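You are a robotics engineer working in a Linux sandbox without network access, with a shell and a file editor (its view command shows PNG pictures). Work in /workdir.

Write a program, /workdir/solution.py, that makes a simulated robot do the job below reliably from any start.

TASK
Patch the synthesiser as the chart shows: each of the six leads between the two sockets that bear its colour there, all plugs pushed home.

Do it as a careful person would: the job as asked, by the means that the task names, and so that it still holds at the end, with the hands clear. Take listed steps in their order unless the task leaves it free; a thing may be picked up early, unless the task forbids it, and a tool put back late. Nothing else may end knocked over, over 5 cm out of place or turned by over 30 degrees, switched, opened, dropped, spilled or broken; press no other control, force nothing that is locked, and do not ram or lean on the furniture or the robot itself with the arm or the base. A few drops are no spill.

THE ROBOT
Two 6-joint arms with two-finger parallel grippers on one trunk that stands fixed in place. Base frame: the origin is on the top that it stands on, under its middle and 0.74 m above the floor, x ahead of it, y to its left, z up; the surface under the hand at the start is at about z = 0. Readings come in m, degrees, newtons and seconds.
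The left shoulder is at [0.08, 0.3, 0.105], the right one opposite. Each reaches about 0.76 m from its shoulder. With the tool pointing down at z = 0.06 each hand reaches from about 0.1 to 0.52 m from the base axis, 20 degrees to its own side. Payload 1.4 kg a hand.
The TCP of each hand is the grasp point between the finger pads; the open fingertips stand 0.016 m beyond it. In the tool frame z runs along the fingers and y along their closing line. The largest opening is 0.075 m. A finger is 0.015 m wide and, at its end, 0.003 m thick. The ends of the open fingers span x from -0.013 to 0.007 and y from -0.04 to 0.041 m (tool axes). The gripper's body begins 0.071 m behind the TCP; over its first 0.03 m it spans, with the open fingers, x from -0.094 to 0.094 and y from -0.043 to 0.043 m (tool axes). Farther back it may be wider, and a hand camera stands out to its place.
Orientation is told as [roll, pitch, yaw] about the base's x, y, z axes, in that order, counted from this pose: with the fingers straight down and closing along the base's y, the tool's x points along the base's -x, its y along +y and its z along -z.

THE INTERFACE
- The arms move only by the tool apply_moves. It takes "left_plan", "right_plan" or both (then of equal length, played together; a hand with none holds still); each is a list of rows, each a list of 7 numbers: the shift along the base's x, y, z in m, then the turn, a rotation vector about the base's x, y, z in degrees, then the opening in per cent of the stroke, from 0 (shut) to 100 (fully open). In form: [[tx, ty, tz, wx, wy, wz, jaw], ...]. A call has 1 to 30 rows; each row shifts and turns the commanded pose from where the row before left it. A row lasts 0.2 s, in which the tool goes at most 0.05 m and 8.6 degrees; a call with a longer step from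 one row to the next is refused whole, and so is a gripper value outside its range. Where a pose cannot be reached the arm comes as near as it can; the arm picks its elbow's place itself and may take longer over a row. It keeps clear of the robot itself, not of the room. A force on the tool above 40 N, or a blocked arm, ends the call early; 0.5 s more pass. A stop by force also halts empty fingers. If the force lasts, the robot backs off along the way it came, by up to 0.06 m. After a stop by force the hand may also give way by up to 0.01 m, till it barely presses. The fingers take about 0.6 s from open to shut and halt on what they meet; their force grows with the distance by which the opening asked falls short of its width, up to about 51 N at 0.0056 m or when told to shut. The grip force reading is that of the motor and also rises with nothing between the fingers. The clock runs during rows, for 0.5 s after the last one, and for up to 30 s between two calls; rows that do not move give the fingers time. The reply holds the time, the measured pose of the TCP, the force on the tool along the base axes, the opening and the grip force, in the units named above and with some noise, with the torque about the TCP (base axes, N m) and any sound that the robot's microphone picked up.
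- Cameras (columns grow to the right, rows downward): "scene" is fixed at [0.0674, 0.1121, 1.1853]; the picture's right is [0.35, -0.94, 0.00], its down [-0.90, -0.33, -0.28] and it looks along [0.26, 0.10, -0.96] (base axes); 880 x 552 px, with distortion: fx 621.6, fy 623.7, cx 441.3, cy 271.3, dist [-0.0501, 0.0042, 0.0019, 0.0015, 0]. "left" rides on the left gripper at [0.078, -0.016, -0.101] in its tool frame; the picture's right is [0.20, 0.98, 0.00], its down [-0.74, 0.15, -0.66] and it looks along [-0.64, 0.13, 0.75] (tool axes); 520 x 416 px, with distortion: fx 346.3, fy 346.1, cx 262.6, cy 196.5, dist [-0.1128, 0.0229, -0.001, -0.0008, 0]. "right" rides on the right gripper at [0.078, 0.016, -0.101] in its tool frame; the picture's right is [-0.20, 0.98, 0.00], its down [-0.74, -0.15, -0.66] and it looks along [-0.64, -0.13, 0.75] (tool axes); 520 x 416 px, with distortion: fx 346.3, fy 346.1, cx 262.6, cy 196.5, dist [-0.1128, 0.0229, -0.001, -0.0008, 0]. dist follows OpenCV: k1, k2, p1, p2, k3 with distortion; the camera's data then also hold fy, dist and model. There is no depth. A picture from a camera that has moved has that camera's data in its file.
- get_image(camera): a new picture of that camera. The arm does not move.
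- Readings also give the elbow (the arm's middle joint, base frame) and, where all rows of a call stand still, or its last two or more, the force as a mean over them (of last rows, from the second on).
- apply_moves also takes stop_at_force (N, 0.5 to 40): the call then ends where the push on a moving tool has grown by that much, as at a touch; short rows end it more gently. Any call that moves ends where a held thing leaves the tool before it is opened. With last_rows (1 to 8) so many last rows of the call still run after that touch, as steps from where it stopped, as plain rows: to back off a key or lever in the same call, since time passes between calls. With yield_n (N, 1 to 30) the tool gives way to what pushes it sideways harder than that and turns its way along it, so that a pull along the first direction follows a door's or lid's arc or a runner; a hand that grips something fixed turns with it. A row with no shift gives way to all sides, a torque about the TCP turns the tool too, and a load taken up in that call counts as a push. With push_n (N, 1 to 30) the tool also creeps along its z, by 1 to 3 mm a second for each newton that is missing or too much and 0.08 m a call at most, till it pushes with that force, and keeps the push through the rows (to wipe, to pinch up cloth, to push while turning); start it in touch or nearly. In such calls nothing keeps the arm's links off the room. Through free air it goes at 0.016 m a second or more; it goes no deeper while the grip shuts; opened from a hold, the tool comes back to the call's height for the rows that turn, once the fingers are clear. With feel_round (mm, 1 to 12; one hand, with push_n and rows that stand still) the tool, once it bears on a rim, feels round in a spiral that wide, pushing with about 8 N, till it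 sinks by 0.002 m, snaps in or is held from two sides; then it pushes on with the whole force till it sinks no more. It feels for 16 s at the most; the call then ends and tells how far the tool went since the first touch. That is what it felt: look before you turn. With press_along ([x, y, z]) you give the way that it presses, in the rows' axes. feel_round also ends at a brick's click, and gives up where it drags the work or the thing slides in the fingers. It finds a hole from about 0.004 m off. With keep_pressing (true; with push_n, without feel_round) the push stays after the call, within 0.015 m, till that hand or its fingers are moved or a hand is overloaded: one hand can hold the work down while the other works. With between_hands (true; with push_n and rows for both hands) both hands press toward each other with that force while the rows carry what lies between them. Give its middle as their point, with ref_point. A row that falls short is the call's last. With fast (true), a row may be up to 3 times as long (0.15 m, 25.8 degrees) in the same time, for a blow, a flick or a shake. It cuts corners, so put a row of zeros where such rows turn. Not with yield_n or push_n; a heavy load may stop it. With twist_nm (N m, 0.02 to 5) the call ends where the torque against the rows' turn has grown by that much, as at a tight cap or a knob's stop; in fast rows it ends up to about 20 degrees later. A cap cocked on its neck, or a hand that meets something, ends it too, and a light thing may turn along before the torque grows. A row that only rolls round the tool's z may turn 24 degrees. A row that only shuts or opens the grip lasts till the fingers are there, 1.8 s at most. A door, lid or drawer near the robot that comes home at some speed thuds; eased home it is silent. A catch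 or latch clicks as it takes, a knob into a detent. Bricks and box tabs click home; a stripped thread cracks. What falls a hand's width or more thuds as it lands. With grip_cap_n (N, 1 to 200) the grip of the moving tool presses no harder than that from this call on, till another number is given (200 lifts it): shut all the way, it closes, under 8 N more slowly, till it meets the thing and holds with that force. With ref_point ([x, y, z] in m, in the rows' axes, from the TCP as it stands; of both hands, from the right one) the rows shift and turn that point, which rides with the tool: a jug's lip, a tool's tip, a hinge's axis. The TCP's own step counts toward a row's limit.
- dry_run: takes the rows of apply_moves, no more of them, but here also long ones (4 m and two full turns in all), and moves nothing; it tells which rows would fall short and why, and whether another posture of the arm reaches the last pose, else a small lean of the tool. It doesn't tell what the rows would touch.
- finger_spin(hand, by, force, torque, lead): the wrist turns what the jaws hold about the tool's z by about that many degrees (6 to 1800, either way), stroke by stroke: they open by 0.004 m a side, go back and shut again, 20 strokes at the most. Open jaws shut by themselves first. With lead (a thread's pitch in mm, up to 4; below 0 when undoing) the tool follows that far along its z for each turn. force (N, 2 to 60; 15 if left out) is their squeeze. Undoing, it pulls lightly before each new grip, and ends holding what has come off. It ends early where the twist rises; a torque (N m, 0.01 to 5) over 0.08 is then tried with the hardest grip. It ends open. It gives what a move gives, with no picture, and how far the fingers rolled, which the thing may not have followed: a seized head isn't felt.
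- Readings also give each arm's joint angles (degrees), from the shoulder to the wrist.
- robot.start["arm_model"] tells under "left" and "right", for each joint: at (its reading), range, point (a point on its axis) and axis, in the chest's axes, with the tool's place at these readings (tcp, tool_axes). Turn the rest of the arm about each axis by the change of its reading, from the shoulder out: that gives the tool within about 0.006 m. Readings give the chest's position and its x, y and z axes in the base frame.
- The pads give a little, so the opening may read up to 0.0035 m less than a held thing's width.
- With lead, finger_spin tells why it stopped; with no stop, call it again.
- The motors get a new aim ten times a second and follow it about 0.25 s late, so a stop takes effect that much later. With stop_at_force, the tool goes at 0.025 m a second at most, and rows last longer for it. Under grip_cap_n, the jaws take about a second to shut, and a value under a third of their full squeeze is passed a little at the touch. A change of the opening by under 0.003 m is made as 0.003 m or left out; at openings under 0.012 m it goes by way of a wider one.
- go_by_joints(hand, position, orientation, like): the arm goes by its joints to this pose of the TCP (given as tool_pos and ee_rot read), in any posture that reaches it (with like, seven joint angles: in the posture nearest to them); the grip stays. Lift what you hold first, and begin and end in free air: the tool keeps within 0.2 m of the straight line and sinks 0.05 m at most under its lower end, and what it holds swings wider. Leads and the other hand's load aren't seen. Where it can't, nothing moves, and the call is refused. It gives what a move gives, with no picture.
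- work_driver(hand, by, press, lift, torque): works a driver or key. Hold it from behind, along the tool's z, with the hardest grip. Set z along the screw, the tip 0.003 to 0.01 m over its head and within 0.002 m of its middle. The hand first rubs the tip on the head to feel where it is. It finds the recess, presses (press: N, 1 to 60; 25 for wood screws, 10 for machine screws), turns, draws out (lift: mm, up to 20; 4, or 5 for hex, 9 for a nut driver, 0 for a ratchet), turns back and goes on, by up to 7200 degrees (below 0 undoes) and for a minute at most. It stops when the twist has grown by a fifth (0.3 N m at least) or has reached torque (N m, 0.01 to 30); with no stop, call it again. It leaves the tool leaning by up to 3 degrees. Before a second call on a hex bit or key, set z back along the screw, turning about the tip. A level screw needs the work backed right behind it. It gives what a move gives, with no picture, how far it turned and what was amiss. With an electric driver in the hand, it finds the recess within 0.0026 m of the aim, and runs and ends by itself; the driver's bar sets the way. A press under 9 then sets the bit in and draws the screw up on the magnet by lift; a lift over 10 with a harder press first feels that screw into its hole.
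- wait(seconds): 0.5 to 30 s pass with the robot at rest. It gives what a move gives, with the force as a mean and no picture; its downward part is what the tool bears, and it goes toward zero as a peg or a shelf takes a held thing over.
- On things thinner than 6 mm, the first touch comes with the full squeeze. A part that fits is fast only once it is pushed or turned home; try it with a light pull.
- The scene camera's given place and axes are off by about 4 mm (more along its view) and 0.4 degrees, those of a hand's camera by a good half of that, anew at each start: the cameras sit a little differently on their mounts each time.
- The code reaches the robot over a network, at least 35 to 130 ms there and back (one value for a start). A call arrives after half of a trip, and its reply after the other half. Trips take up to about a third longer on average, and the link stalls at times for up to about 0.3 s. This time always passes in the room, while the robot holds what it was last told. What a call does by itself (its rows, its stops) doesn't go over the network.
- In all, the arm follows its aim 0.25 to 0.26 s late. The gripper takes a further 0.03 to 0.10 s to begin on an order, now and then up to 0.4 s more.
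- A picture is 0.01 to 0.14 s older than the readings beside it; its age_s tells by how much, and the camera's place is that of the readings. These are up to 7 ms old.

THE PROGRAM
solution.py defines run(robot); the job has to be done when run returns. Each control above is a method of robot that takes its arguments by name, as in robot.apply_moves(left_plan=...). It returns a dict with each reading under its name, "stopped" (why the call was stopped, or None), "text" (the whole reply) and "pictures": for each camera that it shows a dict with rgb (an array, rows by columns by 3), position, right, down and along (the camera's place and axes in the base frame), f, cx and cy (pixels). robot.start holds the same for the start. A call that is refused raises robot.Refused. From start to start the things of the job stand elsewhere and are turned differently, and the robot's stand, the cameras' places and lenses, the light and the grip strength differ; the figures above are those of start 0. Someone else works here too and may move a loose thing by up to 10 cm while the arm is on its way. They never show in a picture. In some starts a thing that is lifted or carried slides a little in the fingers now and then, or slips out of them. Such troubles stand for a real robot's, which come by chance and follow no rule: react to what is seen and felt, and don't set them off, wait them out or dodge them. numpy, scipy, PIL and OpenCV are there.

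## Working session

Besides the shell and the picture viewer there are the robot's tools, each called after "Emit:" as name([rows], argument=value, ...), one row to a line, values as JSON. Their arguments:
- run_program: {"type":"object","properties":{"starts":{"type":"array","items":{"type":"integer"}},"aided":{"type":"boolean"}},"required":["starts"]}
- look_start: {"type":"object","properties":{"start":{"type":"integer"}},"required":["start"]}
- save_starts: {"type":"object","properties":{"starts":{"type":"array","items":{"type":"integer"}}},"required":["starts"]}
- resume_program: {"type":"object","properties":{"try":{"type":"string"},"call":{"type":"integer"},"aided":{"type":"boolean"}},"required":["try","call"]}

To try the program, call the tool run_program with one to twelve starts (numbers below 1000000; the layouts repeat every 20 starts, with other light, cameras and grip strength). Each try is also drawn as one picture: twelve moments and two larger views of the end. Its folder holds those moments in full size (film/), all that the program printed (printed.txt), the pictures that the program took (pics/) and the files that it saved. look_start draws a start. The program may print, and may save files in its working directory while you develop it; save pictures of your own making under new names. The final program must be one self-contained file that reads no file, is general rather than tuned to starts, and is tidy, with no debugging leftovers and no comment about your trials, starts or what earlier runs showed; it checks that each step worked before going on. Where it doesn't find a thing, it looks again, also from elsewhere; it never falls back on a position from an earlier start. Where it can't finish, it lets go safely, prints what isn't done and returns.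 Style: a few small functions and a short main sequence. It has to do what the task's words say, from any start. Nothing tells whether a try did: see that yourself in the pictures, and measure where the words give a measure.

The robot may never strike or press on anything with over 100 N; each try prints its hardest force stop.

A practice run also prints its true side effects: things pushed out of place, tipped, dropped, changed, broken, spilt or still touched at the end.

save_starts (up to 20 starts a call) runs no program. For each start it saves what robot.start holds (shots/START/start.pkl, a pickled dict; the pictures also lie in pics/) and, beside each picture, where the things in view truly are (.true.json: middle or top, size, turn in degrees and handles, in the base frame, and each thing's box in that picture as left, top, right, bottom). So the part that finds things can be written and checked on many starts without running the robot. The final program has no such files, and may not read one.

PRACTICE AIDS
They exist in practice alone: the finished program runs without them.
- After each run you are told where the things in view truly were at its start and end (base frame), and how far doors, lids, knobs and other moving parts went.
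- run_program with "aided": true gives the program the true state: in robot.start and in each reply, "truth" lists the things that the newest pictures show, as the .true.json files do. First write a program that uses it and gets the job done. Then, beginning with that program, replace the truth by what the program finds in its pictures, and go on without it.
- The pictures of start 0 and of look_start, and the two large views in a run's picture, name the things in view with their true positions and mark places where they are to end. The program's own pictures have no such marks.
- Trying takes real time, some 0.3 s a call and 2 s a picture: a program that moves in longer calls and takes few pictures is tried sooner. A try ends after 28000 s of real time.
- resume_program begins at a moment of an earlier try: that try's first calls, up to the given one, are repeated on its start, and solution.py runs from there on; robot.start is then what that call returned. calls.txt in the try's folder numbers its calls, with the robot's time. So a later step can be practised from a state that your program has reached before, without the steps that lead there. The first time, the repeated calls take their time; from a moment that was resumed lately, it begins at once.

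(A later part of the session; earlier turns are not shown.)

Emit:
run_program(starts=[4,6,8,11,13,15,16,18,19], aided=true)

```text
start 4: the program ran to its end; ended at 1730 s after 847 calls; force stops 0; side effects: none; picture: runs/052_start4/film.png
truly, at the start (base frame, m): red lead middle [0.48, -0.266, 0.003]; red plug middle [0.373, -0.249, 0.006], turned 90.0 degrees; red plug middle [0.373, -0.284, 0.006], turned 90.0 degrees; yellow lead middle [0.296, 0.446, 0.012]; yellow plug middle [0.189, 0.462, 0.015], turned 91.0 degrees; yellow plug middle [0.189, 0.427, 0.015], turned 91.0 degrees; blue lead middle [0.526, -0.317, 0.003]; blue plug middle [0.418, -0.315, 0.006], turned 98.0 degrees; blue plug middle [0.423, -0.35, 0.006], turned 98.0 degrees; green lead middle [0.297, 0.376, 0.012]; green plug middle [0.19, 0.392, 0.015], turned 91.0 degrees; green plug middle [0.19, 0.357, 0.015], turned 91.0 degrees; purple lead middle [0.422, -0.478, 0.003]; purple plug middle [0.337, -0.411, 0.006], turned 61.0 degrees; purple plug middle [0.32, -0.441, 0.006], turned 61.0 degrees; orange lead middle [0.302, -0.084, 0.012]
truly, at the end (base frame, m): red lead middle [0.401, 0.221, 0.074]; red plug middle [0.343, 0.25, 0.072], turned 164.0 degrees; red plug middle [0.344, 0.204, 0.072], turned -159.0 degrees; yellow lead middle [0.361, 0.156, 0.094]; yellow plug middle [0.307, 0.25, 0.072], turned 67.0 degrees; yellow plug middle [0.345, 0.112, 0.072], turned -119.0 degrees; blue lead middle [0.379, 0.147, 0.099]; blue plug middle [0.345, 0.066, 0.072], turned 139.0 degrees; blue plug middle [0.308, 0.204, 0.072], turned 154.0 degrees; green lead middle [0.325, 0.092, 0.095]; green plug middle [0.272, 0.157, 0.072], turned 53.0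 degrees; green plug middle [0.309, 0.066, 0.072], turned -117.0 degrees; purple lead middle [0.314, 0.047, 0.095]; purple plug middle [0.31, 0.02, 0.072], turned 146.0 degrees; purple plug middle [0.308, 0.112, 0.072], turned -23.0 degrees; orange lead middle [0.317, 0.031, 0.08]
plugged 12 views 208 calls 847 real 3293

start 6: the program ran to its end; ended at 1555 s after 793 calls; force stops 0; side effects: none; picture: runs/052_start6/film.png
truly, at the start (base frame, m): red lead middle [0.607, -0.076, 0.003]; red plug middle [0.5, -0.095, 0.006], turned 109.0 degrees; red plug middle [0.511, -0.128, 0.006], turned 109.0 degrees; yellow lead middle [0.36, 0.6, 0.012]; yellow plug middle [0.253, 0.617, 0.015], turned 90.0 degrees; yellow plug middle [0.253, 0.583, 0.015], turned 90.0 degrees; blue lead middle [0.504, -0.15, 0.003]; blue plug middle [0.41, -0.093, 0.006], turned 86.0 degrees; blue plug middle [0.408, -0.128, 0.006], turned 86.0 degrees; green lead middle [0.36, 0.53, 0.012]; green plug middle [0.253, 0.547, 0.015], turned 90.0 degrees; green plug middle [0.253, 0.513, 0.015], turned 90.0 degrees; purple lead middle [0.633, -0.281, 0.003]; purple plug middle [0.527, -0.257, 0.006], turned 86.0 degrees; purple plug middle [0.525, -0.292, 0.006], turned 86.0 degrees; orange lead middle [0.36, 0.07, 0.012]
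truly, at the end (base frame, m): red lead middle [0.463, 0.41, 0.103]; red plug middle [0.405, 0.359, 0.072], turned 8.0 degrees; red plug middle [0.405, 0.405, 0.072], turned -170.0 degrees; yellow lead middle [0.449, 0.339, 0.106]; yellow plug middle [0.369, 0.405, 0.072], turned 106.0 degrees; yellow plug middle [0.405, 0.267, 0.072], turned -2.0 degrees; blue lead middle [0.427, 0.31, 0.099]; blue plug middle [0.368, 0.359, 0.072], turned -84.0 degrees; blue plug middle [0.405, 0.221, 0.072], turned 165.0 degrees; green lead middle [0.415, 0.265, 0.109]; green plug middle [0.369, 0.221, 0.072], turned 80.0 degrees; green plug middle [0.333, 0.313, 0.072], turned 89.0 degrees; purple lead middle [0.428, 0.231, 0.119]; purple plug middle [0.369, 0.175, 0.072], turned 158.0 degrees; purple plug middle [0.369, 0.267, 0.072], turned 174.0 degrees; orange lead middle [0.406, 0.239, 0.114]
plugged 12 views 203 calls 793 real 3119

start 8: the program ran to its end; ended at 1854 s after 929 calls; force stops 0; side effects: none; picture: runs/052_start8/film.png
truly, at the start (base frame, m): red lead middle [0.55, -0.231, 0.004]; red plug middle [0.442, -0.244, 0.006], turned 105.0 degrees; red plug middle [0.453, -0.278, 0.007], turned 107.0 degrees; yellow lead middle [0.31, 0.45, 0.012]; yellow plug middle [0.203, 0.433, 0.015], turned 90.0 degrees; blue lead middle [0.45, -0.272, 0.003]; blue plug middle [0.342, -0.272, 0.006], turned 98.0 degrees; blue plug middle [0.347, -0.306, 0.006], turned 99.0 degrees; green lead middle [0.31, 0.38, 0.012]; green plug middle [0.203, 0.397, 0.015], turned 90.0 degrees; green plug middle [0.203, 0.363, 0.015], turned 90.0 degrees; purple lead middle [0.6, -0.446, 0.003]; purple plug middle [0.512, -0.382, 0.006], turned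 64.0 degrees; purple plug middle [0.496, -0.414, 0.006], turned 63.0 degrees; orange lead middle [0.31, -0.08, 0.012]; orange plug middle [0.203, -0.063, 0.015], turned 90.0 degrees
truly, at the end (base frame, m): red lead middle [0.413, 0.238, 0.08]; red plug middle [0.356, 0.254, 0.072], turned -142.0 degrees; red plug middle [0.356, 0.208, 0.072], turned 159.0 degrees; yellow lead middle [0.314, 0.159, 0.095]; yellow plug middle [0.319, 0.254, 0.072], turned -5.0 degrees; yellow plug middle [0.356, 0.116, 0.073], turned 141.0 degrees; blue lead middle [0.367, 0.147, 0.112]; blue plug middle [0.32, 0.208, 0.072], turned -113.0 degrees; blue plug middle [0.355, 0.07, 0.072], turned -45.0 degrees; green lead middle [0.357, 0.111, 0.103]; green plug middle [0.284, 0.162, 0.072], turned 57.0 degrees; green plug middle [0.32, 0.07, 0.072], turned -114.0 degrees; purple lead middle [0.317, 0.057, 0.098]; purple plug middle [0.32, 0.024, 0.072], turned 147.0 degrees; purple plug middle [0.319, 0.115, 0.072], turned -20.0 degrees; orange lead middle [0.353, 0.044, 0.152]
[419s v55] Lead between sockets (0, 1) and (3, 0): the left hand cannot reach [0.261 0.236 0.206].
plugged 12 views 223 calls 929 real 3536

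start 11: the program ran to its end; ended at 1522 s after 761 calls; force stops 0; side effects: none; picture: runs/052_start11/film.png
truly, at the start (base frame, m): red lead middle [0.539, -0.195, 0.003]; red plug middle [0.43, -0.202, 0.006], turned 103.0 degrees; red plug middle [0.438, -0.236, 0.006], turned 103.0 degrees; yellow lead middle [0.306, 0.495, 0.012]; yellow plug middle [0.199, 0.514, 0.015], turned 89.0 degrees; yellow plug middle [0.199, 0.479, 0.015], turned 89.0 degrees; blue lead middle [0.427, -0.306, 0.004]; blue plug middle [0.349, -0.231, 0.006], turned 58.0 degrees; blue plug middle [0.326, -0.265, 0.006], turned 57.0 degrees; green lead middle [0.305, 0.425, 0.012]; green plug middle [0.198, 0.444, 0.015], turned 89.0 degrees; green plug middle [0.198, 0.409, 0.015], turned 89.0 degrees; purple lead middle [0.44, -0.31, 0.005]; purple plug middle [0.328, -0.315, 0.007], turned 103.0 degrees; purple plug middle [0.342, -0.349, 0.006], turned 101.0 degrees; patch tempo knob middle [0.392, 0.299, 0.068], turned to 60.0 degrees (shut 0.0, open 270.0)
truly, at the end (base frame, m): red lead middle [0.411, 0.279, 0.093]; red plug middle [0.347, 0.253, 0.072], turned -7.0 degrees; red plug middle [0.348, 0.299, 0.072], turned 175.0 degrees; yellow lead middle [0.393, 0.245, 0.096]; yellow plug middle [0.312, 0.3, 0.072], turned 85.0 degrees; yellow plug middle [0.347, 0.162, 0.072], turned 161.0 degrees; blue lead middle [0.38, 0.199, 0.105]; blue plug middle [0.345, 0.115, 0.072], turned 154.0 degrees; blue plug middle [0.311, 0.254, 0.072], turned 77.0 degrees; green lead middle [0.353, 0.152, 0.107]; green plug middle [0.31, 0.115, 0.072], turned 70.0 degrees; green plug middle [0.275, 0.208, 0.072], turned 63.0 degrees; purple lead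 middle [0.298, 0.092, 0.084]; purple plug middle [0.31, 0.161, 0.072], turned 149.0 degrees; purple plug middle [0.309, 0.07, 0.072], turned 152.0 degrees; orange lead middle [0.359, 0.125, 0.1]
truly, parts that move: patch tempo knob turns from 0 (shut) to 270 (open) degrees: 60 at the start, 60 to 60 on the way, 60 at the end; patch rate knob turns from 0 (shut) to 270 (open) degrees: 122 at the start, 122 to 122 on the way, 122 at the end; patch tone knob turns from 0 (shut) to 270 (open) degrees: 184 at the start, 184 to 184 on the way, 184 at the end; patch volume knob turns from 0 (shut) to 270 (open) degrees: 215 at the start, 215 to 215 on the way, 215 at the end; patch decay knob turns from 0 (shut) to 270 (open) degrees: 153 at the start, 153 to 153 on the way, 153 at the end; patch tune knob turns from 0 (shut) to 270 (open) degrees: 91 at the start, 91 to 91 on the way, 91 at the end
plugged 12 views 192 calls 761 real 3009

start 13: the program ran to its end; ended at 1659 s after 840 calls; force stops 1, the hardest at 40 N; side effects: none; picture: runs/052_start13/film.png
truly, at the start (base frame, m): red lead middle [0.476, -0.109, 0.003]; red plug middle [0.37, -0.085, 0.006], turned 87.0 degrees; red plug middle [0.368, -0.12, 0.006], turned 87.0 degrees; yellow lead middle [0.31, 0.6, 0.012]; blue lead middle [0.534, -0.193, 0.003]; blue plug middle [0.43, -0.161, 0.006], turned 86.0 degrees; blue plug middle [0.425, -0.196, 0.006], turned 82.0 degrees; green lead middle [0.31, 0.53, 0.012]; purple lead middle [0.583, -0.231, 0.004]; purple plug middle [0.477, -0.255, 0.006], turned 112.0 degrees; purple plug middle [0.491, -0.289, 0.006], turned 112.0 degrees; orange lead middle [0.31, 0.07, 0.012]; orange plug middle [0.203, 0.087,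 0.015], turned 90.0 degrees; orange plug middle [0.203, 0.053, 0.015], turned 90.0 degrees; patch rate knob middle [0.399, 0.313, 0.068], turned to 122.0 degrees (shut 0.0, open 270.0); patch decay knob middle [0.399, 0.267, 0.068], turned to 153.3 degrees (shut 0.0, open 270.0)
truly, at the end (base frame, m): red lead middle [0.409, 0.382, 0.075]; red plug middle [0.355, 0.405, 0.072], turned 110.0 degrees; red plug middle [0.355, 0.359, 0.072], turned -86.0 degrees; yellow lead middle [0.311, 0.35, 0.086]; yellow plug middle [0.319, 0.405, 0.072], turned 116.0 degrees; yellow plug middle [0.355, 0.267, 0.072], turned -91.0 degrees; blue lead middle [0.387, 0.303, 0.088]; blue plug middle [0.355, 0.221, 0.072], turned 172.0 degrees; blue plug middle [0.319, 0.359, 0.072], turned 137.0 degrees; green lead middle [0.364, 0.271, 0.097]; green plug middle [0.283, 0.313, 0.072], turned 77.0 degrees; green plug middle [0.319, 0.221, 0.072], turned -107.0 degrees; purple lead middle [0.376, 0.229, 0.119]; purple plug middle [0.319, 0.267, 0.072], turned -96.0 degrees; purple plug middle [0.319, 0.175, 0.072], turned 154.0 degrees; orange lead middle [0.352, 0.242, 0.124]
truly, parts that move: patch rate knob turns from 0 (shut) to 270 (open) degrees: 122 at the start, 122 to 122 on the way, 122 at the end; patch decay knob turns from 0 (shut) to 270 (open) degrees: 153.3 at the start, 153.3 to 153.3 on the way, 153.3 at the end; patch tone knob turns from 0 (shut) to 270 (open) degrees: 184 at the start, 184 to 184 on the way, 184 at the end; patch tune knob turns from 0 (shut) to 270 (open) degrees: 91 at the start, 91 to 91 on the way, 91 at the end; patch tempo knob turns from 0 (shut) to 270 (open) degrees: 60 at the start, 60 to 60 on the way, 60 at the end; patch volume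 knob turns from 0 (shut) to 270 (open) degrees: 215 at the start, 215 to 215 on the way, 215 at the end
plugged 12 views 217 calls 840 real 3133

start 15: the program ran to its end; ended at 1471 s after 732 calls; force stops 0; side effects: none; picture: runs/052_start15/film.png
truly, at the start (base frame, m): red lead middle [0.569, -0.237, 0.003]; red plug middle [0.472, -0.193, 0.006], turned 81.0 degrees; red plug middle [0.459, -0.229, 0.006], turned 75.0 degrees; yellow lead middle [0.36, 0.5, 0.012]; yellow plug middle [0.253, 0.517, 0.015], turned 90.0 degrees; yellow plug middle [0.253, 0.483, 0.015], turned 90.0 degrees; blue lead middle [0.605, -0.276, 0.017]; blue plug middle [0.499, -0.294, 0.007], turned -172.0 degrees; blue plug middle [0.508, -0.317, 0.006], turned -170.0 degrees; green lead middle [0.36, 0.43, 0.012]; green plug middle [0.253, 0.447, 0.015], turned 90.0 degrees; green plug middle [0.253, 0.413, 0.015], turned 90.0 degrees; purple lead middle [0.519, -0.347, 0.003]; purple plug middle [0.41, -0.344, 0.006], turned 98.0 degrees; purple plug middle [0.415, -0.378, 0.006], turned 98.0 degrees; orange lead middle [0.36, -0.03, 0.012]
truly, at the end (base frame, m): red lead middle [0.47, 0.287, 0.106]; red plug middle [0.404, 0.259, 0.072], turned -4.0 degrees; red plug middle [0.404, 0.305, 0.072], turned 177.0 degrees; yellow lead middle [0.435, 0.24, 0.102]; yellow plug middle [0.368, 0.304, 0.072], turned 91.0 degrees; yellow plug middle [0.405, 0.167, 0.072], turned 161.0 degrees; blue lead middle [0.435, 0.205, 0.107]; blue plug middle [0.404, 0.121, 0.072], turned -113.0 degrees; blue plug middle [0.368, 0.259, 0.072], turned -103.0 degrees; green lead middle [0.409, 0.162, 0.113]; green plug middle [0.369, 0.121, 0.072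], turned 60.0 degrees; green plug middle [0.333, 0.212, 0.072], turned 68.0 degrees; purple lead middle [0.354, 0.108, 0.078]; purple plug middle [0.368, 0.075, 0.072], turned 157.0 degrees; purple plug middle [0.368, 0.166, 0.072], turned -23.0 degrees; orange lead middle [0.415, 0.072, 0.091]
plugged 12 views 182 calls 732 real 2639

start 16: the program ran to its end; ended at 1664 s after 795 calls; force stops 2, the hardest at 200 N; side effects: patch lead orange a is still touched; picture: runs/052_start16/film.png
truly, at the start (base frame, m): red lead middle [0.545, -0.299, 0.003]; red plug middle [0.436, -0.293, 0.006], turned 96.0 degrees; red plug middle [0.44, -0.327, 0.006], turned 96.0 degrees; yellow lead middle [0.36, 0.4, 0.012]; blue lead middle [0.644, -0.352, 0.003]; blue plug middle [0.536, -0.371, 0.006], turned 110.0 degrees; blue plug middle [0.549, -0.404, 0.006], turned 108.0 degrees; green lead middle [0.36, 0.33, 0.012]; purple lead middle [0.523, -0.403, 0.003]; purple plug middle [0.417, -0.381, 0.006], turned 87.0 degrees; purple plug middle [0.415, -0.416, 0.006], turned 87.0 degrees; orange lead middle [0.36, -0.13, 0.012]; orange plug middle [0.253, -0.113, 0.015], turned 90.0 degrees; orange plug middle [0.253, -0.147, 0.015], turned 90.0 degrees; patch tempo knob middle [0.449, 0.205, 0.068], turned to 60.0 degrees (shut 0.0, open 270.0); patch tune knob middle [0.449, 0.159, 0.068], turned to 91.0 degrees (shut 0.0, open 270.0)
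truly, at the end (base frame, m): red lead middle [0.466, 0.177, 0.082]; red plug middle [0.405, 0.158, 0.072], turned 155.0 degrees; yellow lead middle [0.428, 0.13, 0.093]; yellow plug middle [0.404, 0.066, 0.072], turned 148.0 degrees; blue lead middle [0.438, 0.103, 0.106]; blue plug middle [0.405, 0.02, 0.072], turned 133.0 degrees; blue plug middle [0.369, 0.158, 0.072], turned -122.0 degrees; green lead middle [0.396, 0.053, 0.119]; green plug middle [0.332, 0.112, 0.072], turned 55.0 degrees; green plug middle [0.368, 0.02, 0.072], turned -118.0 degrees; purple lead middle [0.523, -0.399, 0.003]; purple plug middle [0.416, -0.38, 0.006], turned 90.0 degrees; purple plug middle [0.415, -0.416, 0.006], turned 87.0 degrees; orange lead middle [0.287, -0.201, 0.11]; orange plug middle [0.321, -0.25, 0.196], turned 2.0 degrees; orange plug middle [0.299, -0.225, 0.043], turned 0.0 degrees
truly, parts that move: patch tempo knob turns from 0 (shut) to 270 (open) degrees: 60 at the start, 60 to 60 on the way, 60 at the end; patch tune knob turns from 0 (shut) to 270 (open) degrees: 91 at the start, 91 to 91 on the way, 91 at the end; patch rate knob turns from 0 (shut) to 270 (open) degrees: 122 at the start, 122 to 122 on the way, 122 at the end; patch decay knob turns from 0 (shut) to 270 (open) degrees: 153 at the start, 153 to 153 on the way, 153 at the end; patch volume knob turns from 0 (shut) to 270 (open) degrees: 215 at the start, 215 to 215 on the way, 215 at the end; patch tone knob turns from 0 (shut) to 270 (open) degrees: 184 at the start, 184 to 184 on the way, 184 at the end
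[1136s v132] Lead between sockets (5, 0) and (4, 2): the socket is out of reach.
[1243s v140] Lead between sockets (5, 0) and (4, 2): the socket is out of reach.
[1299s v147] Lead between sockets (5, 0) and (4, 2): the right arm stopped short.
[1456s v160] Lead between sockets (5, 0) and (4, 2): the right arm stopped short.
[1588s v170] Lead between sockets (5, 0) and (4, 2): the socket is out of reach.
[1664s v176] Lead between sockets (5, 0) and (4, 2): the socket is out of reach.
ABORT
plugged 8 views 177 calls 795 real 2964

start 18: the program ran to its end; ended at 1600 s after 830 calls; force stops 0; side effects: none; picture: runs/052_start18/film.png
truly, at the start (base frame, m): red lead middle [0.491, -0.19, 0.003]; red plug middle [0.383, -0.188, 0.006], turned 98.0 degrees; red plug middle [0.388, -0.223, 0.006], turned 98.0 degrees; yellow lead middle [0.339, 0.502, 0.012]; yellow plug middle [0.232, 0.517, 0.015], turned 91.0 degrees; yellow plug middle [0.232, 0.482, 0.015], turned 91.0 degrees; blue lead middle [0.581, -0.237, 0.003]; blue plug middle [0.474, -0.258, 0.006], turned 111.0 degrees; blue plug middle [0.487, -0.291, 0.006], turned 111.0 degrees; green lead middle [0.34, 0.432, 0.012]; green plug middle [0.233, 0.447, 0.015], turned 91.0 degrees; green plug middle [0.233, 0.412, 0.015], turned 91.0 degrees; purple lead middle [0.603, -0.427, 0.003]; purple plug middle [0.515, -0.363, 0.006], turned 63.0 degrees; purple plug middle [0.5, -0.394, 0.006], turned 63.0 degrees; orange lead middle [0.349, -0.028, 0.012]
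truly, at the end (base frame, m): red lead middle [0.454, 0.291, 0.086]; red plug middle [0.387, 0.307, 0.072], turned 179.0 degrees; red plug middle [0.388, 0.261, 0.072], turned 168.0 degrees; yellow lead middle [0.418, 0.236, 0.101]; yellow plug middle [0.351, 0.306, 0.072], turned 91.0 degrees; yellow plug middle [0.39, 0.169, 0.072], turned -110.0 degrees; blue lead middle [0.423, 0.211, 0.106]; blue plug middle [0.391, 0.123, 0.072], turned 163.0 degrees; blue plug middle [0.352, 0.26, 0.072], turned -135.0 degrees; green lead middle [0.373, 0.156, 0.101]; green plug middle [0.317, 0.214, 0.072], turned 70.0 degrees; green plug middle [0.354, 0.122, 0.072], turned -121.0 degrees; purple lead middle [0.414, 0.127, 0.112]; purple plug middle [0.354, 0.168, 0.072], turned -25.0 degrees; purple plug middle [0.355, 0.076, 0.072], turned 157.0 degrees; orange lead middle [0.397, 0.139, 0.116]
plugged 12 views 222 calls 830 real 3247

start 19: the program ran to its end; ended at 1811 s after 884 calls; force stops 1, the hardest at 40 N; side effects: none; picture: runs/052_start19/film.png
truly, at the start (base frame, m): red lead middle [0.539, -0.264, 0.003]; red plug middle [0.433, -0.242, 0.006], turned 88.0 degrees; red plug middle [0.431, -0.277, 0.006], turned 88.0 degrees; yellow lead middle [0.322, 0.444, 0.012]; yellow plug middle [0.214, 0.46, 0.015], turned 91.0 degrees; yellow plug middle [0.215, 0.425, 0.015], turned 91.0 degrees; blue lead middle [0.636, -0.316, 0.003]; blue plug middle [0.528, -0.306, 0.006], turned 94.0 degrees; blue plug middle [0.531, -0.341, 0.006], turned 94.0 degrees; green lead middle [0.323, 0.374, 0.012]; green plug middle [0.215, 0.39, 0.015], turned 91.0 degrees; green plug middle [0.216, 0.355, 0.015], turned 91.0 degrees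; purple lead middle [0.483, -0.408, 0.003]; purple plug middle [0.377, -0.383, 0.006], turned 86.0 degrees; purple plug middle [0.375, -0.418, 0.006], turned 86.0 degrees; orange lead middle [0.33, -0.086, 0.012]
truly, at the end (base frame, m): red lead middle [0.433, 0.225, 0.093]; red plug middle [0.37, 0.203, 0.072], turned -13.0 degrees; red plug middle [0.369, 0.249, 0.072], turned 161.0 degrees; yellow lead middle [0.385, 0.193, 0.109]; yellow plug middle [0.333, 0.248, 0.072], turned 75.0 degrees; yellow plug middle [0.372, 0.111, 0.072], turned 64.0 degrees; blue lead middle [0.404, 0.148, 0.1]; blue plug middle [0.372, 0.065, 0.072], turned 141.0 degrees; blue plug middle [0.334, 0.202, 0.072], turned 154.0 degrees; green lead middle [0.375, 0.105, 0.11]; green plug middle [0.299, 0.156, 0.072], turned 56.0 degrees; green plug middle [0.336, 0.064, 0.072], turned -114.0 degrees; purple lead middle [0.316, 0.047, 0.078]; purple plug middle [0.336, 0.11, 0.072], turned -20.0 degrees; purple plug middle [0.337, 0.018, 0.072], turned 147.0 degrees; orange lead middle [0.335, 0.053, 0.082]
[1242s v159] Lead between sockets (5, 0) and (4, 2): the plug does not lie as it seemed to.
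[1285s v163] Lead between sockets (5, 0) and (4, 2): the plug does not lie as it seemed to.
[1661s v205] Lead between sockets (5, 1) and (3, 1): the left arm stopped short.
plugged 12 views 222 calls 884 real 3397
```

```bash
cd /workdir && ls && wc -l p1_arm.py p2_see.py p3_plan.py p4_job.py dev.py
```

```text
base.py
build.sh
c1.py
c2.py
c3.py
c4.py
c5.py
c6.py
c7.py
c8.py
c9.py
cal1.py
cal2.py
cal3.py
cal4.py
col1.py
dev.py
e10.py
e2.py
e20.py
e21.py
e22.py
e23.py
e24.py
e25.py
e3.py
e30.py
e31.py
e32.py
e33.py
e34.py
e35.py
e36.py
e37.py
e4.py
e40.py
e41.py
e42.py
e43.py
e5.py
e6.py
e7.py
e8.py
e9.py
g.sh
h1.py
h2.py
h3.py
h4.py
h5.py
kin.py
lim.py
mk.sh
off.py
old
old2
old3
old4
old5
only.py
p1_arm.py
p2_see.py
p3_plan.py
p4_job.py
pan.py
pics
runs
sh.py
shots
solution.py
start0
sum.py
sy.py
t1.py
t10.py
t11.py
t12.py
t2.py
t20.py
t21.py
t22.py
t23.py
t3.py
t4.py
t5.py
t6.py
t7.py
t8.py
t9.py
tmp
tools.py
v.py
v2.py
v3.py
v4.py
vis0.py
x1.py
x10.py
x11.py
x2.py
x3.py
x4.py
x5.py
x6.py
x7.py
x8.py
x9.py
y1.py
y2.py
y3.py
  262 p1_arm.py
  571 p2_see.py
  207 p3_plan.py
  506 p4_job.py
  122 dev.py
 1668 total
```

```bash
cd /workdir && cat p1_arm.py
```

```text
"""Patch the synthesiser as its chart shows.

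The hand cameras find the socket grid, which also serves to calibrate both arms, and read the
chart. Each plug is picked up as it lies. The right hand then holds it by its pin while the left
one takes it in line with its fingers, steers the pin into the socket by sight and rocks it home.
Lengths are in metres and angles in degrees; a pose is a position and a rotation matrix.
"""
import itertools
from contextlib import suppress

import cv2
import numpy as np
from scipy.interpolate import interp1d
from scipy.optimize import least_squares
from scipy.spatial.transform import Rotation, Slerp

X, Y, Z = np.eye(3)

# The arm. Its joints: base, shoulder, elbow, wrist pitch, wrist swing, wrist roll.
UPPER_ARM, FOREARM, WRIST = 0.264, np.array([0.245, 0, 0.06]), 0.074
PADS = 0.012 * Z                                  # the point that holds a plug, seen from the TCP
HAND = np.array([0.044, 0, 0.1663]) + PADS
TOOL_AHEAD = np.array([[0, 0, 1.0], [0, 1, 0], [-1, 0, 0]])
TOOL_DOWN = np.diag([-1.0, 1, -1])
LOWEST = np.array([-130, -60, -58, -87, -87, -117.0])
HIGHEST = np.array([130, 110, 51, 87, 87, 117.0])
STROKE = 0.075
# Outlines in tool axes, from the pads: a finger as (x, thickness, z), then body and camera.
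FINGER = np.array([[[-0.004, 0.003, 0.004], [0.007, 0.003, 0.004]],
                   [[-0.026, 0.009, -0.026], [0.010, 0.009, -0.026]],
                   [[-0.045, 0.024, -0.060], [0.013, 0.024, -0.060]],
                   [[-0.045, 0.026, -0.085], [0.016, 0.026, -0.085]]])
BODY = np.array([[x, y, z] for x in (-0.094, -0.045, 0.02) for y in (-0.043, 0, 0.043)
                 for z in (-0.068, -0.12)]
                + [[x, y, z] for x, z in ((0.09, -0.105), (0.1, -0.14)) for y in (-0.04, 0, 0.04)])

# Ways to bring a pose into reach as (shift outward, lean outward, swing), the least first.
EASINGS = sorted(itertools.product((0, 0.03, -0.03, 0.06, -0.06, 0.1), range(-40, 80, 2), (0, -8, 8, -16, 16, -30, 30)),
                 key=lambda easing: np.abs(easing) @ (2500, 1, 2))


class Trouble(Exception):
    """A step did not work out."""


def unit(v):
    return np.asarray(v, float) / np.linalg.norm(v)


def distance(a, b):
    return float(np.linalg.norm(np.subtract(a, b)))


def turn(vector):
    """The rotation matrix of a rotation vector."""
    return cv2.Rodrigues(np.radians(np.asarray(vector, float)))[0]


def turn_vector(R):
    return np.degrees(cv2.Rodrigues(R)[0].ravel())


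def frame(z, x):
    """Axes with z as given and x as near to the given one as can be."""
    z = unit(z)
    x = unit(x - z * np.dot(x, z))
    return np.column_stack([x, np.cross(z, x), z])


def heading(degrees, dip=0.0):
    a, d = np.radians(degrees), np.radians(dip)
    return np.array([np.cos(a) * np.cos(d), np.sin(a) * np.cos(d), -np.sin(d)])


def bearing(v):
    return np.degrees(np.arctan2(v[1], v[0]))


def paced(path, step):
    """Poses along a path, one for each row. They slow down toward its end, so that the hand does not shake there."""
    places, turns = np.array([p for p, _ in path]), Rotation.from_matrix([R for _, R in path])
    lengths = np.maximum(np.linalg.norm(np.diff(places, axis=0), axis=1) / step,
                         np.degrees((turns[1:] * turns[:-1].inv()).magnitude()) / 6)
    marks = np.cumsum(np.r_[0, lengths + 1e-6])
    stops = marks[-1] - np.cumsum(np.minimum(1, 0.13 * np.arange(marks[-1] + 9)))
    stops = stops[stops > 0][::-1]
    return zip(interp1d(marks, places, axis=0)(stops), Slerp(marks, turns)(stops).as_matrix())


def forward(foot, q):
    """The pose of the pads at these joint angles."""
    base = turn(q[0] * Z)
    upper, fore, wrist = (base @ turn(a * Y) for a in np.cumsum(q[1:4]))
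    R = wrist @ turn(q[4] * Z) @ turn(q[5] * X) @ TOOL_AHEAD
    links = 0.02 * base[:, 0] + UPPER_ARM * upper[:, 2] + fore @ FOREARM + WRIST * wrist[:, 0]
    return foot + links + R @ HAND, R


def inverse(foot, p, R):
    """The joint angles for one or many poses of the pads; NaN beyond the arm's length."""
    x, y, z = np.moveaxis(p - R @ HAND - foot, -1, 0)
    base, (mx, my, mz) = np.arctan2(y, x), (R @ TOOL_AHEAD.T).T.swapaxes(0, 1)
    ahead, aside = np.cos(base) * mx + np.sin(base) * my, np.cos(base) * my - np.sin(base) * mx
    pitch = np.arctan2(-mz[0], ahead[0])
    pitch = pitch + 2 * np.pi * (pitch < -2)
    u, v = np.hypot(x, y) - 0.02 - WRIST * np.cos(pitch), z + WRIST * np.sin(pitch)
    d, a, b = np.hypot(u, v), UPPER_ARM, np.linalg.norm(FOREARM)
    with np.errstate(invalid="ignore"):
        shoulder = np.arctan2(u, v) - np.arccos((a * a + d * d - b * b) / (2 * a * d))
        elbow = np.arccos((d * d - a * a - b * b) / (2 * a * b)) - np.arctan2(FOREARM[0], FOREARM[2])
        return np.degrees([base, shoulder, elbow, pitch - shoulder - elbow,
                           np.arcsin(aside[0]), np.arctan2(-aside[2], aside[1])]).T


def snapped(text):
    return "snap" in text


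def finger_points(width):
    """Corner points of both fingers at this opening: finger, station, corner, xyz."""
    inner = FINGER * [1, 0, 1]
    one = np.concatenate([inner, FINGER], axis=1) + Y * width / 2
    return np.array([one, one * [1, -1, 1]])


class Arm:
    """One arm with its camera. Poses are true ones: the readings put right by `errors`."""

    def __init__(self, robot, name, room):
        self.robot, self.name, self.room = robot, name, room
        start = robot.start
        base_joint = start["arm_model"][name]["point"][0]
        self.foot = np.add(start["chest position"], np.multiply(base_joint, [1, 1, 0]))
        self.errors = np.zeros(15)       # of the joints' zeros, the camera's turn and place, and the foot's place
        self.white = np.ones(3)          # the colour of the panel in this camera
        self.opening, self.hold = STROKE, None
        self.misses = []                 # poses at which taking a plug has failed
        self.note(start)
        self.first = self.aim = p, R = self.read
        camera = start["pictures"][name]
        self.mount = R.T @ (camera["position"] - p), R.T @ camera_axes(camera)

    def note(self, reply):
        roll, pitch, yaw = reply[self.name + "_ee_rot"]
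        R = turn(yaw * Z) @ turn(pitch * Y) @ turn(roll * X) @ TOOL_DOWN
        self.read = reply[self.name + "_tool_pos"] + R @ PADS, R
        self.width, self.force = reply[self.name + "_grip_width"], reply[self.name + "_ft_force"]

    def pose_at(self, q):
        return forward(self.foot + self.errors[12:], q + self.errors[:6])

    def joints(self, p, R):
        return inverse(self.foot + self.errors[12:], p, R) - self.errors[:6]

    def true_pose(self, read=None):
        return self.pose_at(inverse(self.foot, *(read or self.read)))

    def camera_pose(self, p, R):
        return p + R @ (self.mount[0] + self.errors[9:12]), R @ turn(self.errors[6:9]) @ self.mount[1]

    def slack(self, p, R):
        """How far the nearest joint is from its limit at this pose. A stretched elbow has little to give."""
        q = self.joints(p, R)
        return np.nan_to_num(np.minimum((q - LOWEST) / [1, 1, 2, 1, 1, 1], HIGHEST - q).min(-1), nan=-90)

    def outward(self, p):
        return unit((p - self.foot) * [1, 1, 0])

    def reachable(self, p, R):
        """The pose, changed as little as it takes to be in reach."""
        out = self.outward(p)
        for shift, lean, swing in EASINGS:
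            pose = p + out * shift, turn(swing * Z) @ turn(lean * np.cross(out, Z)) @ R
            if self.slack(*pose) > 2:
                return pose
        raise Trouble(f"the {self.name} hand cannot reach {np.round(p, 3)}")

    def follow(self, poses, step=0.035, **options):
        """Go straight from pose to pose, as far as the joints allow, in rows of `step`; gives the replies' text."""
        rows, (p0, R0) = [], self.aim
        for pose in paced([self.true_pose(self.aim), *poses], step):
            if self.slack(*pose) < -10:
                raise Trouble(f"the {self.name} hand cannot reach {np.round(pose[0], 3)}")
            p1, R1 = forward(self.foot, np.clip(self.joints(*pose), LOWEST, HIGHEST))
            shift, twist = p1 - R1 @ PADS - p0 + R0 @ PADS, turn_vector(R1 @ R0.T)
            count = 1 + int(max(np.linalg.norm(shift) / 0.045, np.linalg.norm(twist) / 8))
            rows += [np.r_[shift, twist] / count] * count
            p0, R0 = p1, R1
        self.aim = p0, R0
        return "".join(self.send(rows[i:i + 30], **options) for i in range(0, len(rows), 30))

    def send(self, rows, **options):
        plan = [[*map(float, row), 100 * self.opening / STROKE] for row in rows]
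        reply = self.robot.apply_moves(**{self.name + "_plan": plan}, **options)
        self.note(reply)
        if reply["stopped"] or "out of reach" in reply["text"]:
            self.aim = self.read
            if not snapped(reply["text"]):          # the jolt of a plug that snaps home may end the call
                raise Trouble(f"the {self.name} arm stopped short")
        return reply["text"]

    def grip(self, opening, squeeze=200):
        self.opening = opening
        self.send([np.zeros(6)], grip_cap_n=squeeze)

    def shift(self, by, step=0.02):
        """Move the aim by this much, whatever the hand touches."""
        p, R = self.true_pose(self.aim)
        return self.follow([(p + by, R)], step)

    def lift(self, by):
        """Stop pressing and rise this far from where the hand is."""
        self.follow([(self.true_pose()[0] + Z * by, self.true_pose(self.aim)[1])], 0.02)

    def go(self, p, R, step=0.02):
        """Go from free air straight to a nearby pose, making up for the arm's sag."""
        self.aim = self.read
        self.follow([(p, R)], step)

    def way(self, p, R, height):
        """Poses that lead up, across and down to the given pose. The pads cross at `height` or more."""
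        def aloft(p, R):
            return p + Z * max(0, height - p[2], self.room.intrusion(p + BODY @ R.T).max())

        p0, R0 = self.true_pose()
        q0, q1 = self.joints(p0, R0), self.joints(*self.reachable(p, R))
        top0, top1 = aloft(p0, R0), aloft(p, R)
        radii = [distance(a[:2], self.foot[:2]) for a in (p0, p)]
        bearings = [bearing(a - self.foot) for a in (p0, p)]
        poses = [(p0 + (top0 - p0) * k, R0) for k in (0.25, 0.5, 1) if top0[2] > p0[2] + 0.002]
        count = 1 + int(max(distance(top0, top1) / 0.035, np.abs(q1 - q0).max() / 7))
        for k in np.linspace(0, 1, count + 1)[1:]:
            radius, angle, z = (np.interp(k, (0, 1), pair) for pair in (radii, bearings, (top0[2], top1[2])))
            axes = self.pose_at(q0 + (q1 - q0) * k)[1]
            poses.append((aloft(np.r_[(self.foot + radius * heading(angle))[:2], z], axes), axes))
        poses += [(top1 + (p - top1) * k, R) for k in (0.5, 0.75, 1) if top1[2] > p[2]]
        return [self.reachable(*pose) for pose in poses]

    def travel(self, p, R, height=0.16):
        self.aim = self.read
        self.follow(self.way(p, R, height))

    def view_pose(self, eye, target, camera_side=None):
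        """The pose that puts the camera near `eye` with `target` in sight beyond the fingers."""
        sight = unit([0, -0.22, 1])

        def misfit(q):
            place, axes = self.camera_pose(*self.pose_at(q))
            return np.r_[(place - eye) * 4, (axes @ sight - unit(target - place)) * 5,
                         (q[5] - (camera_side or 0)) * (0.02 if camera_side else 0.002)]

        guess = [np.clip(bearing(eye - self.foot), -90, 90), 0, 0, 50, 0, camera_side or 0]
        return self.pose_at(least_squares(misfit, guess, bounds=(LOWEST + 7, HIGHEST - 7), max_nfev=30).x)

    def look(self):
        return View(self, self.robot.get_image(camera=self.name)["pictures"][self.name])


def camera_axes(camera):
    left, _, right = np.linalg.svd(np.column_stack([camera["right"], camera["down"], camera["along"]]))
    return left @ right
```

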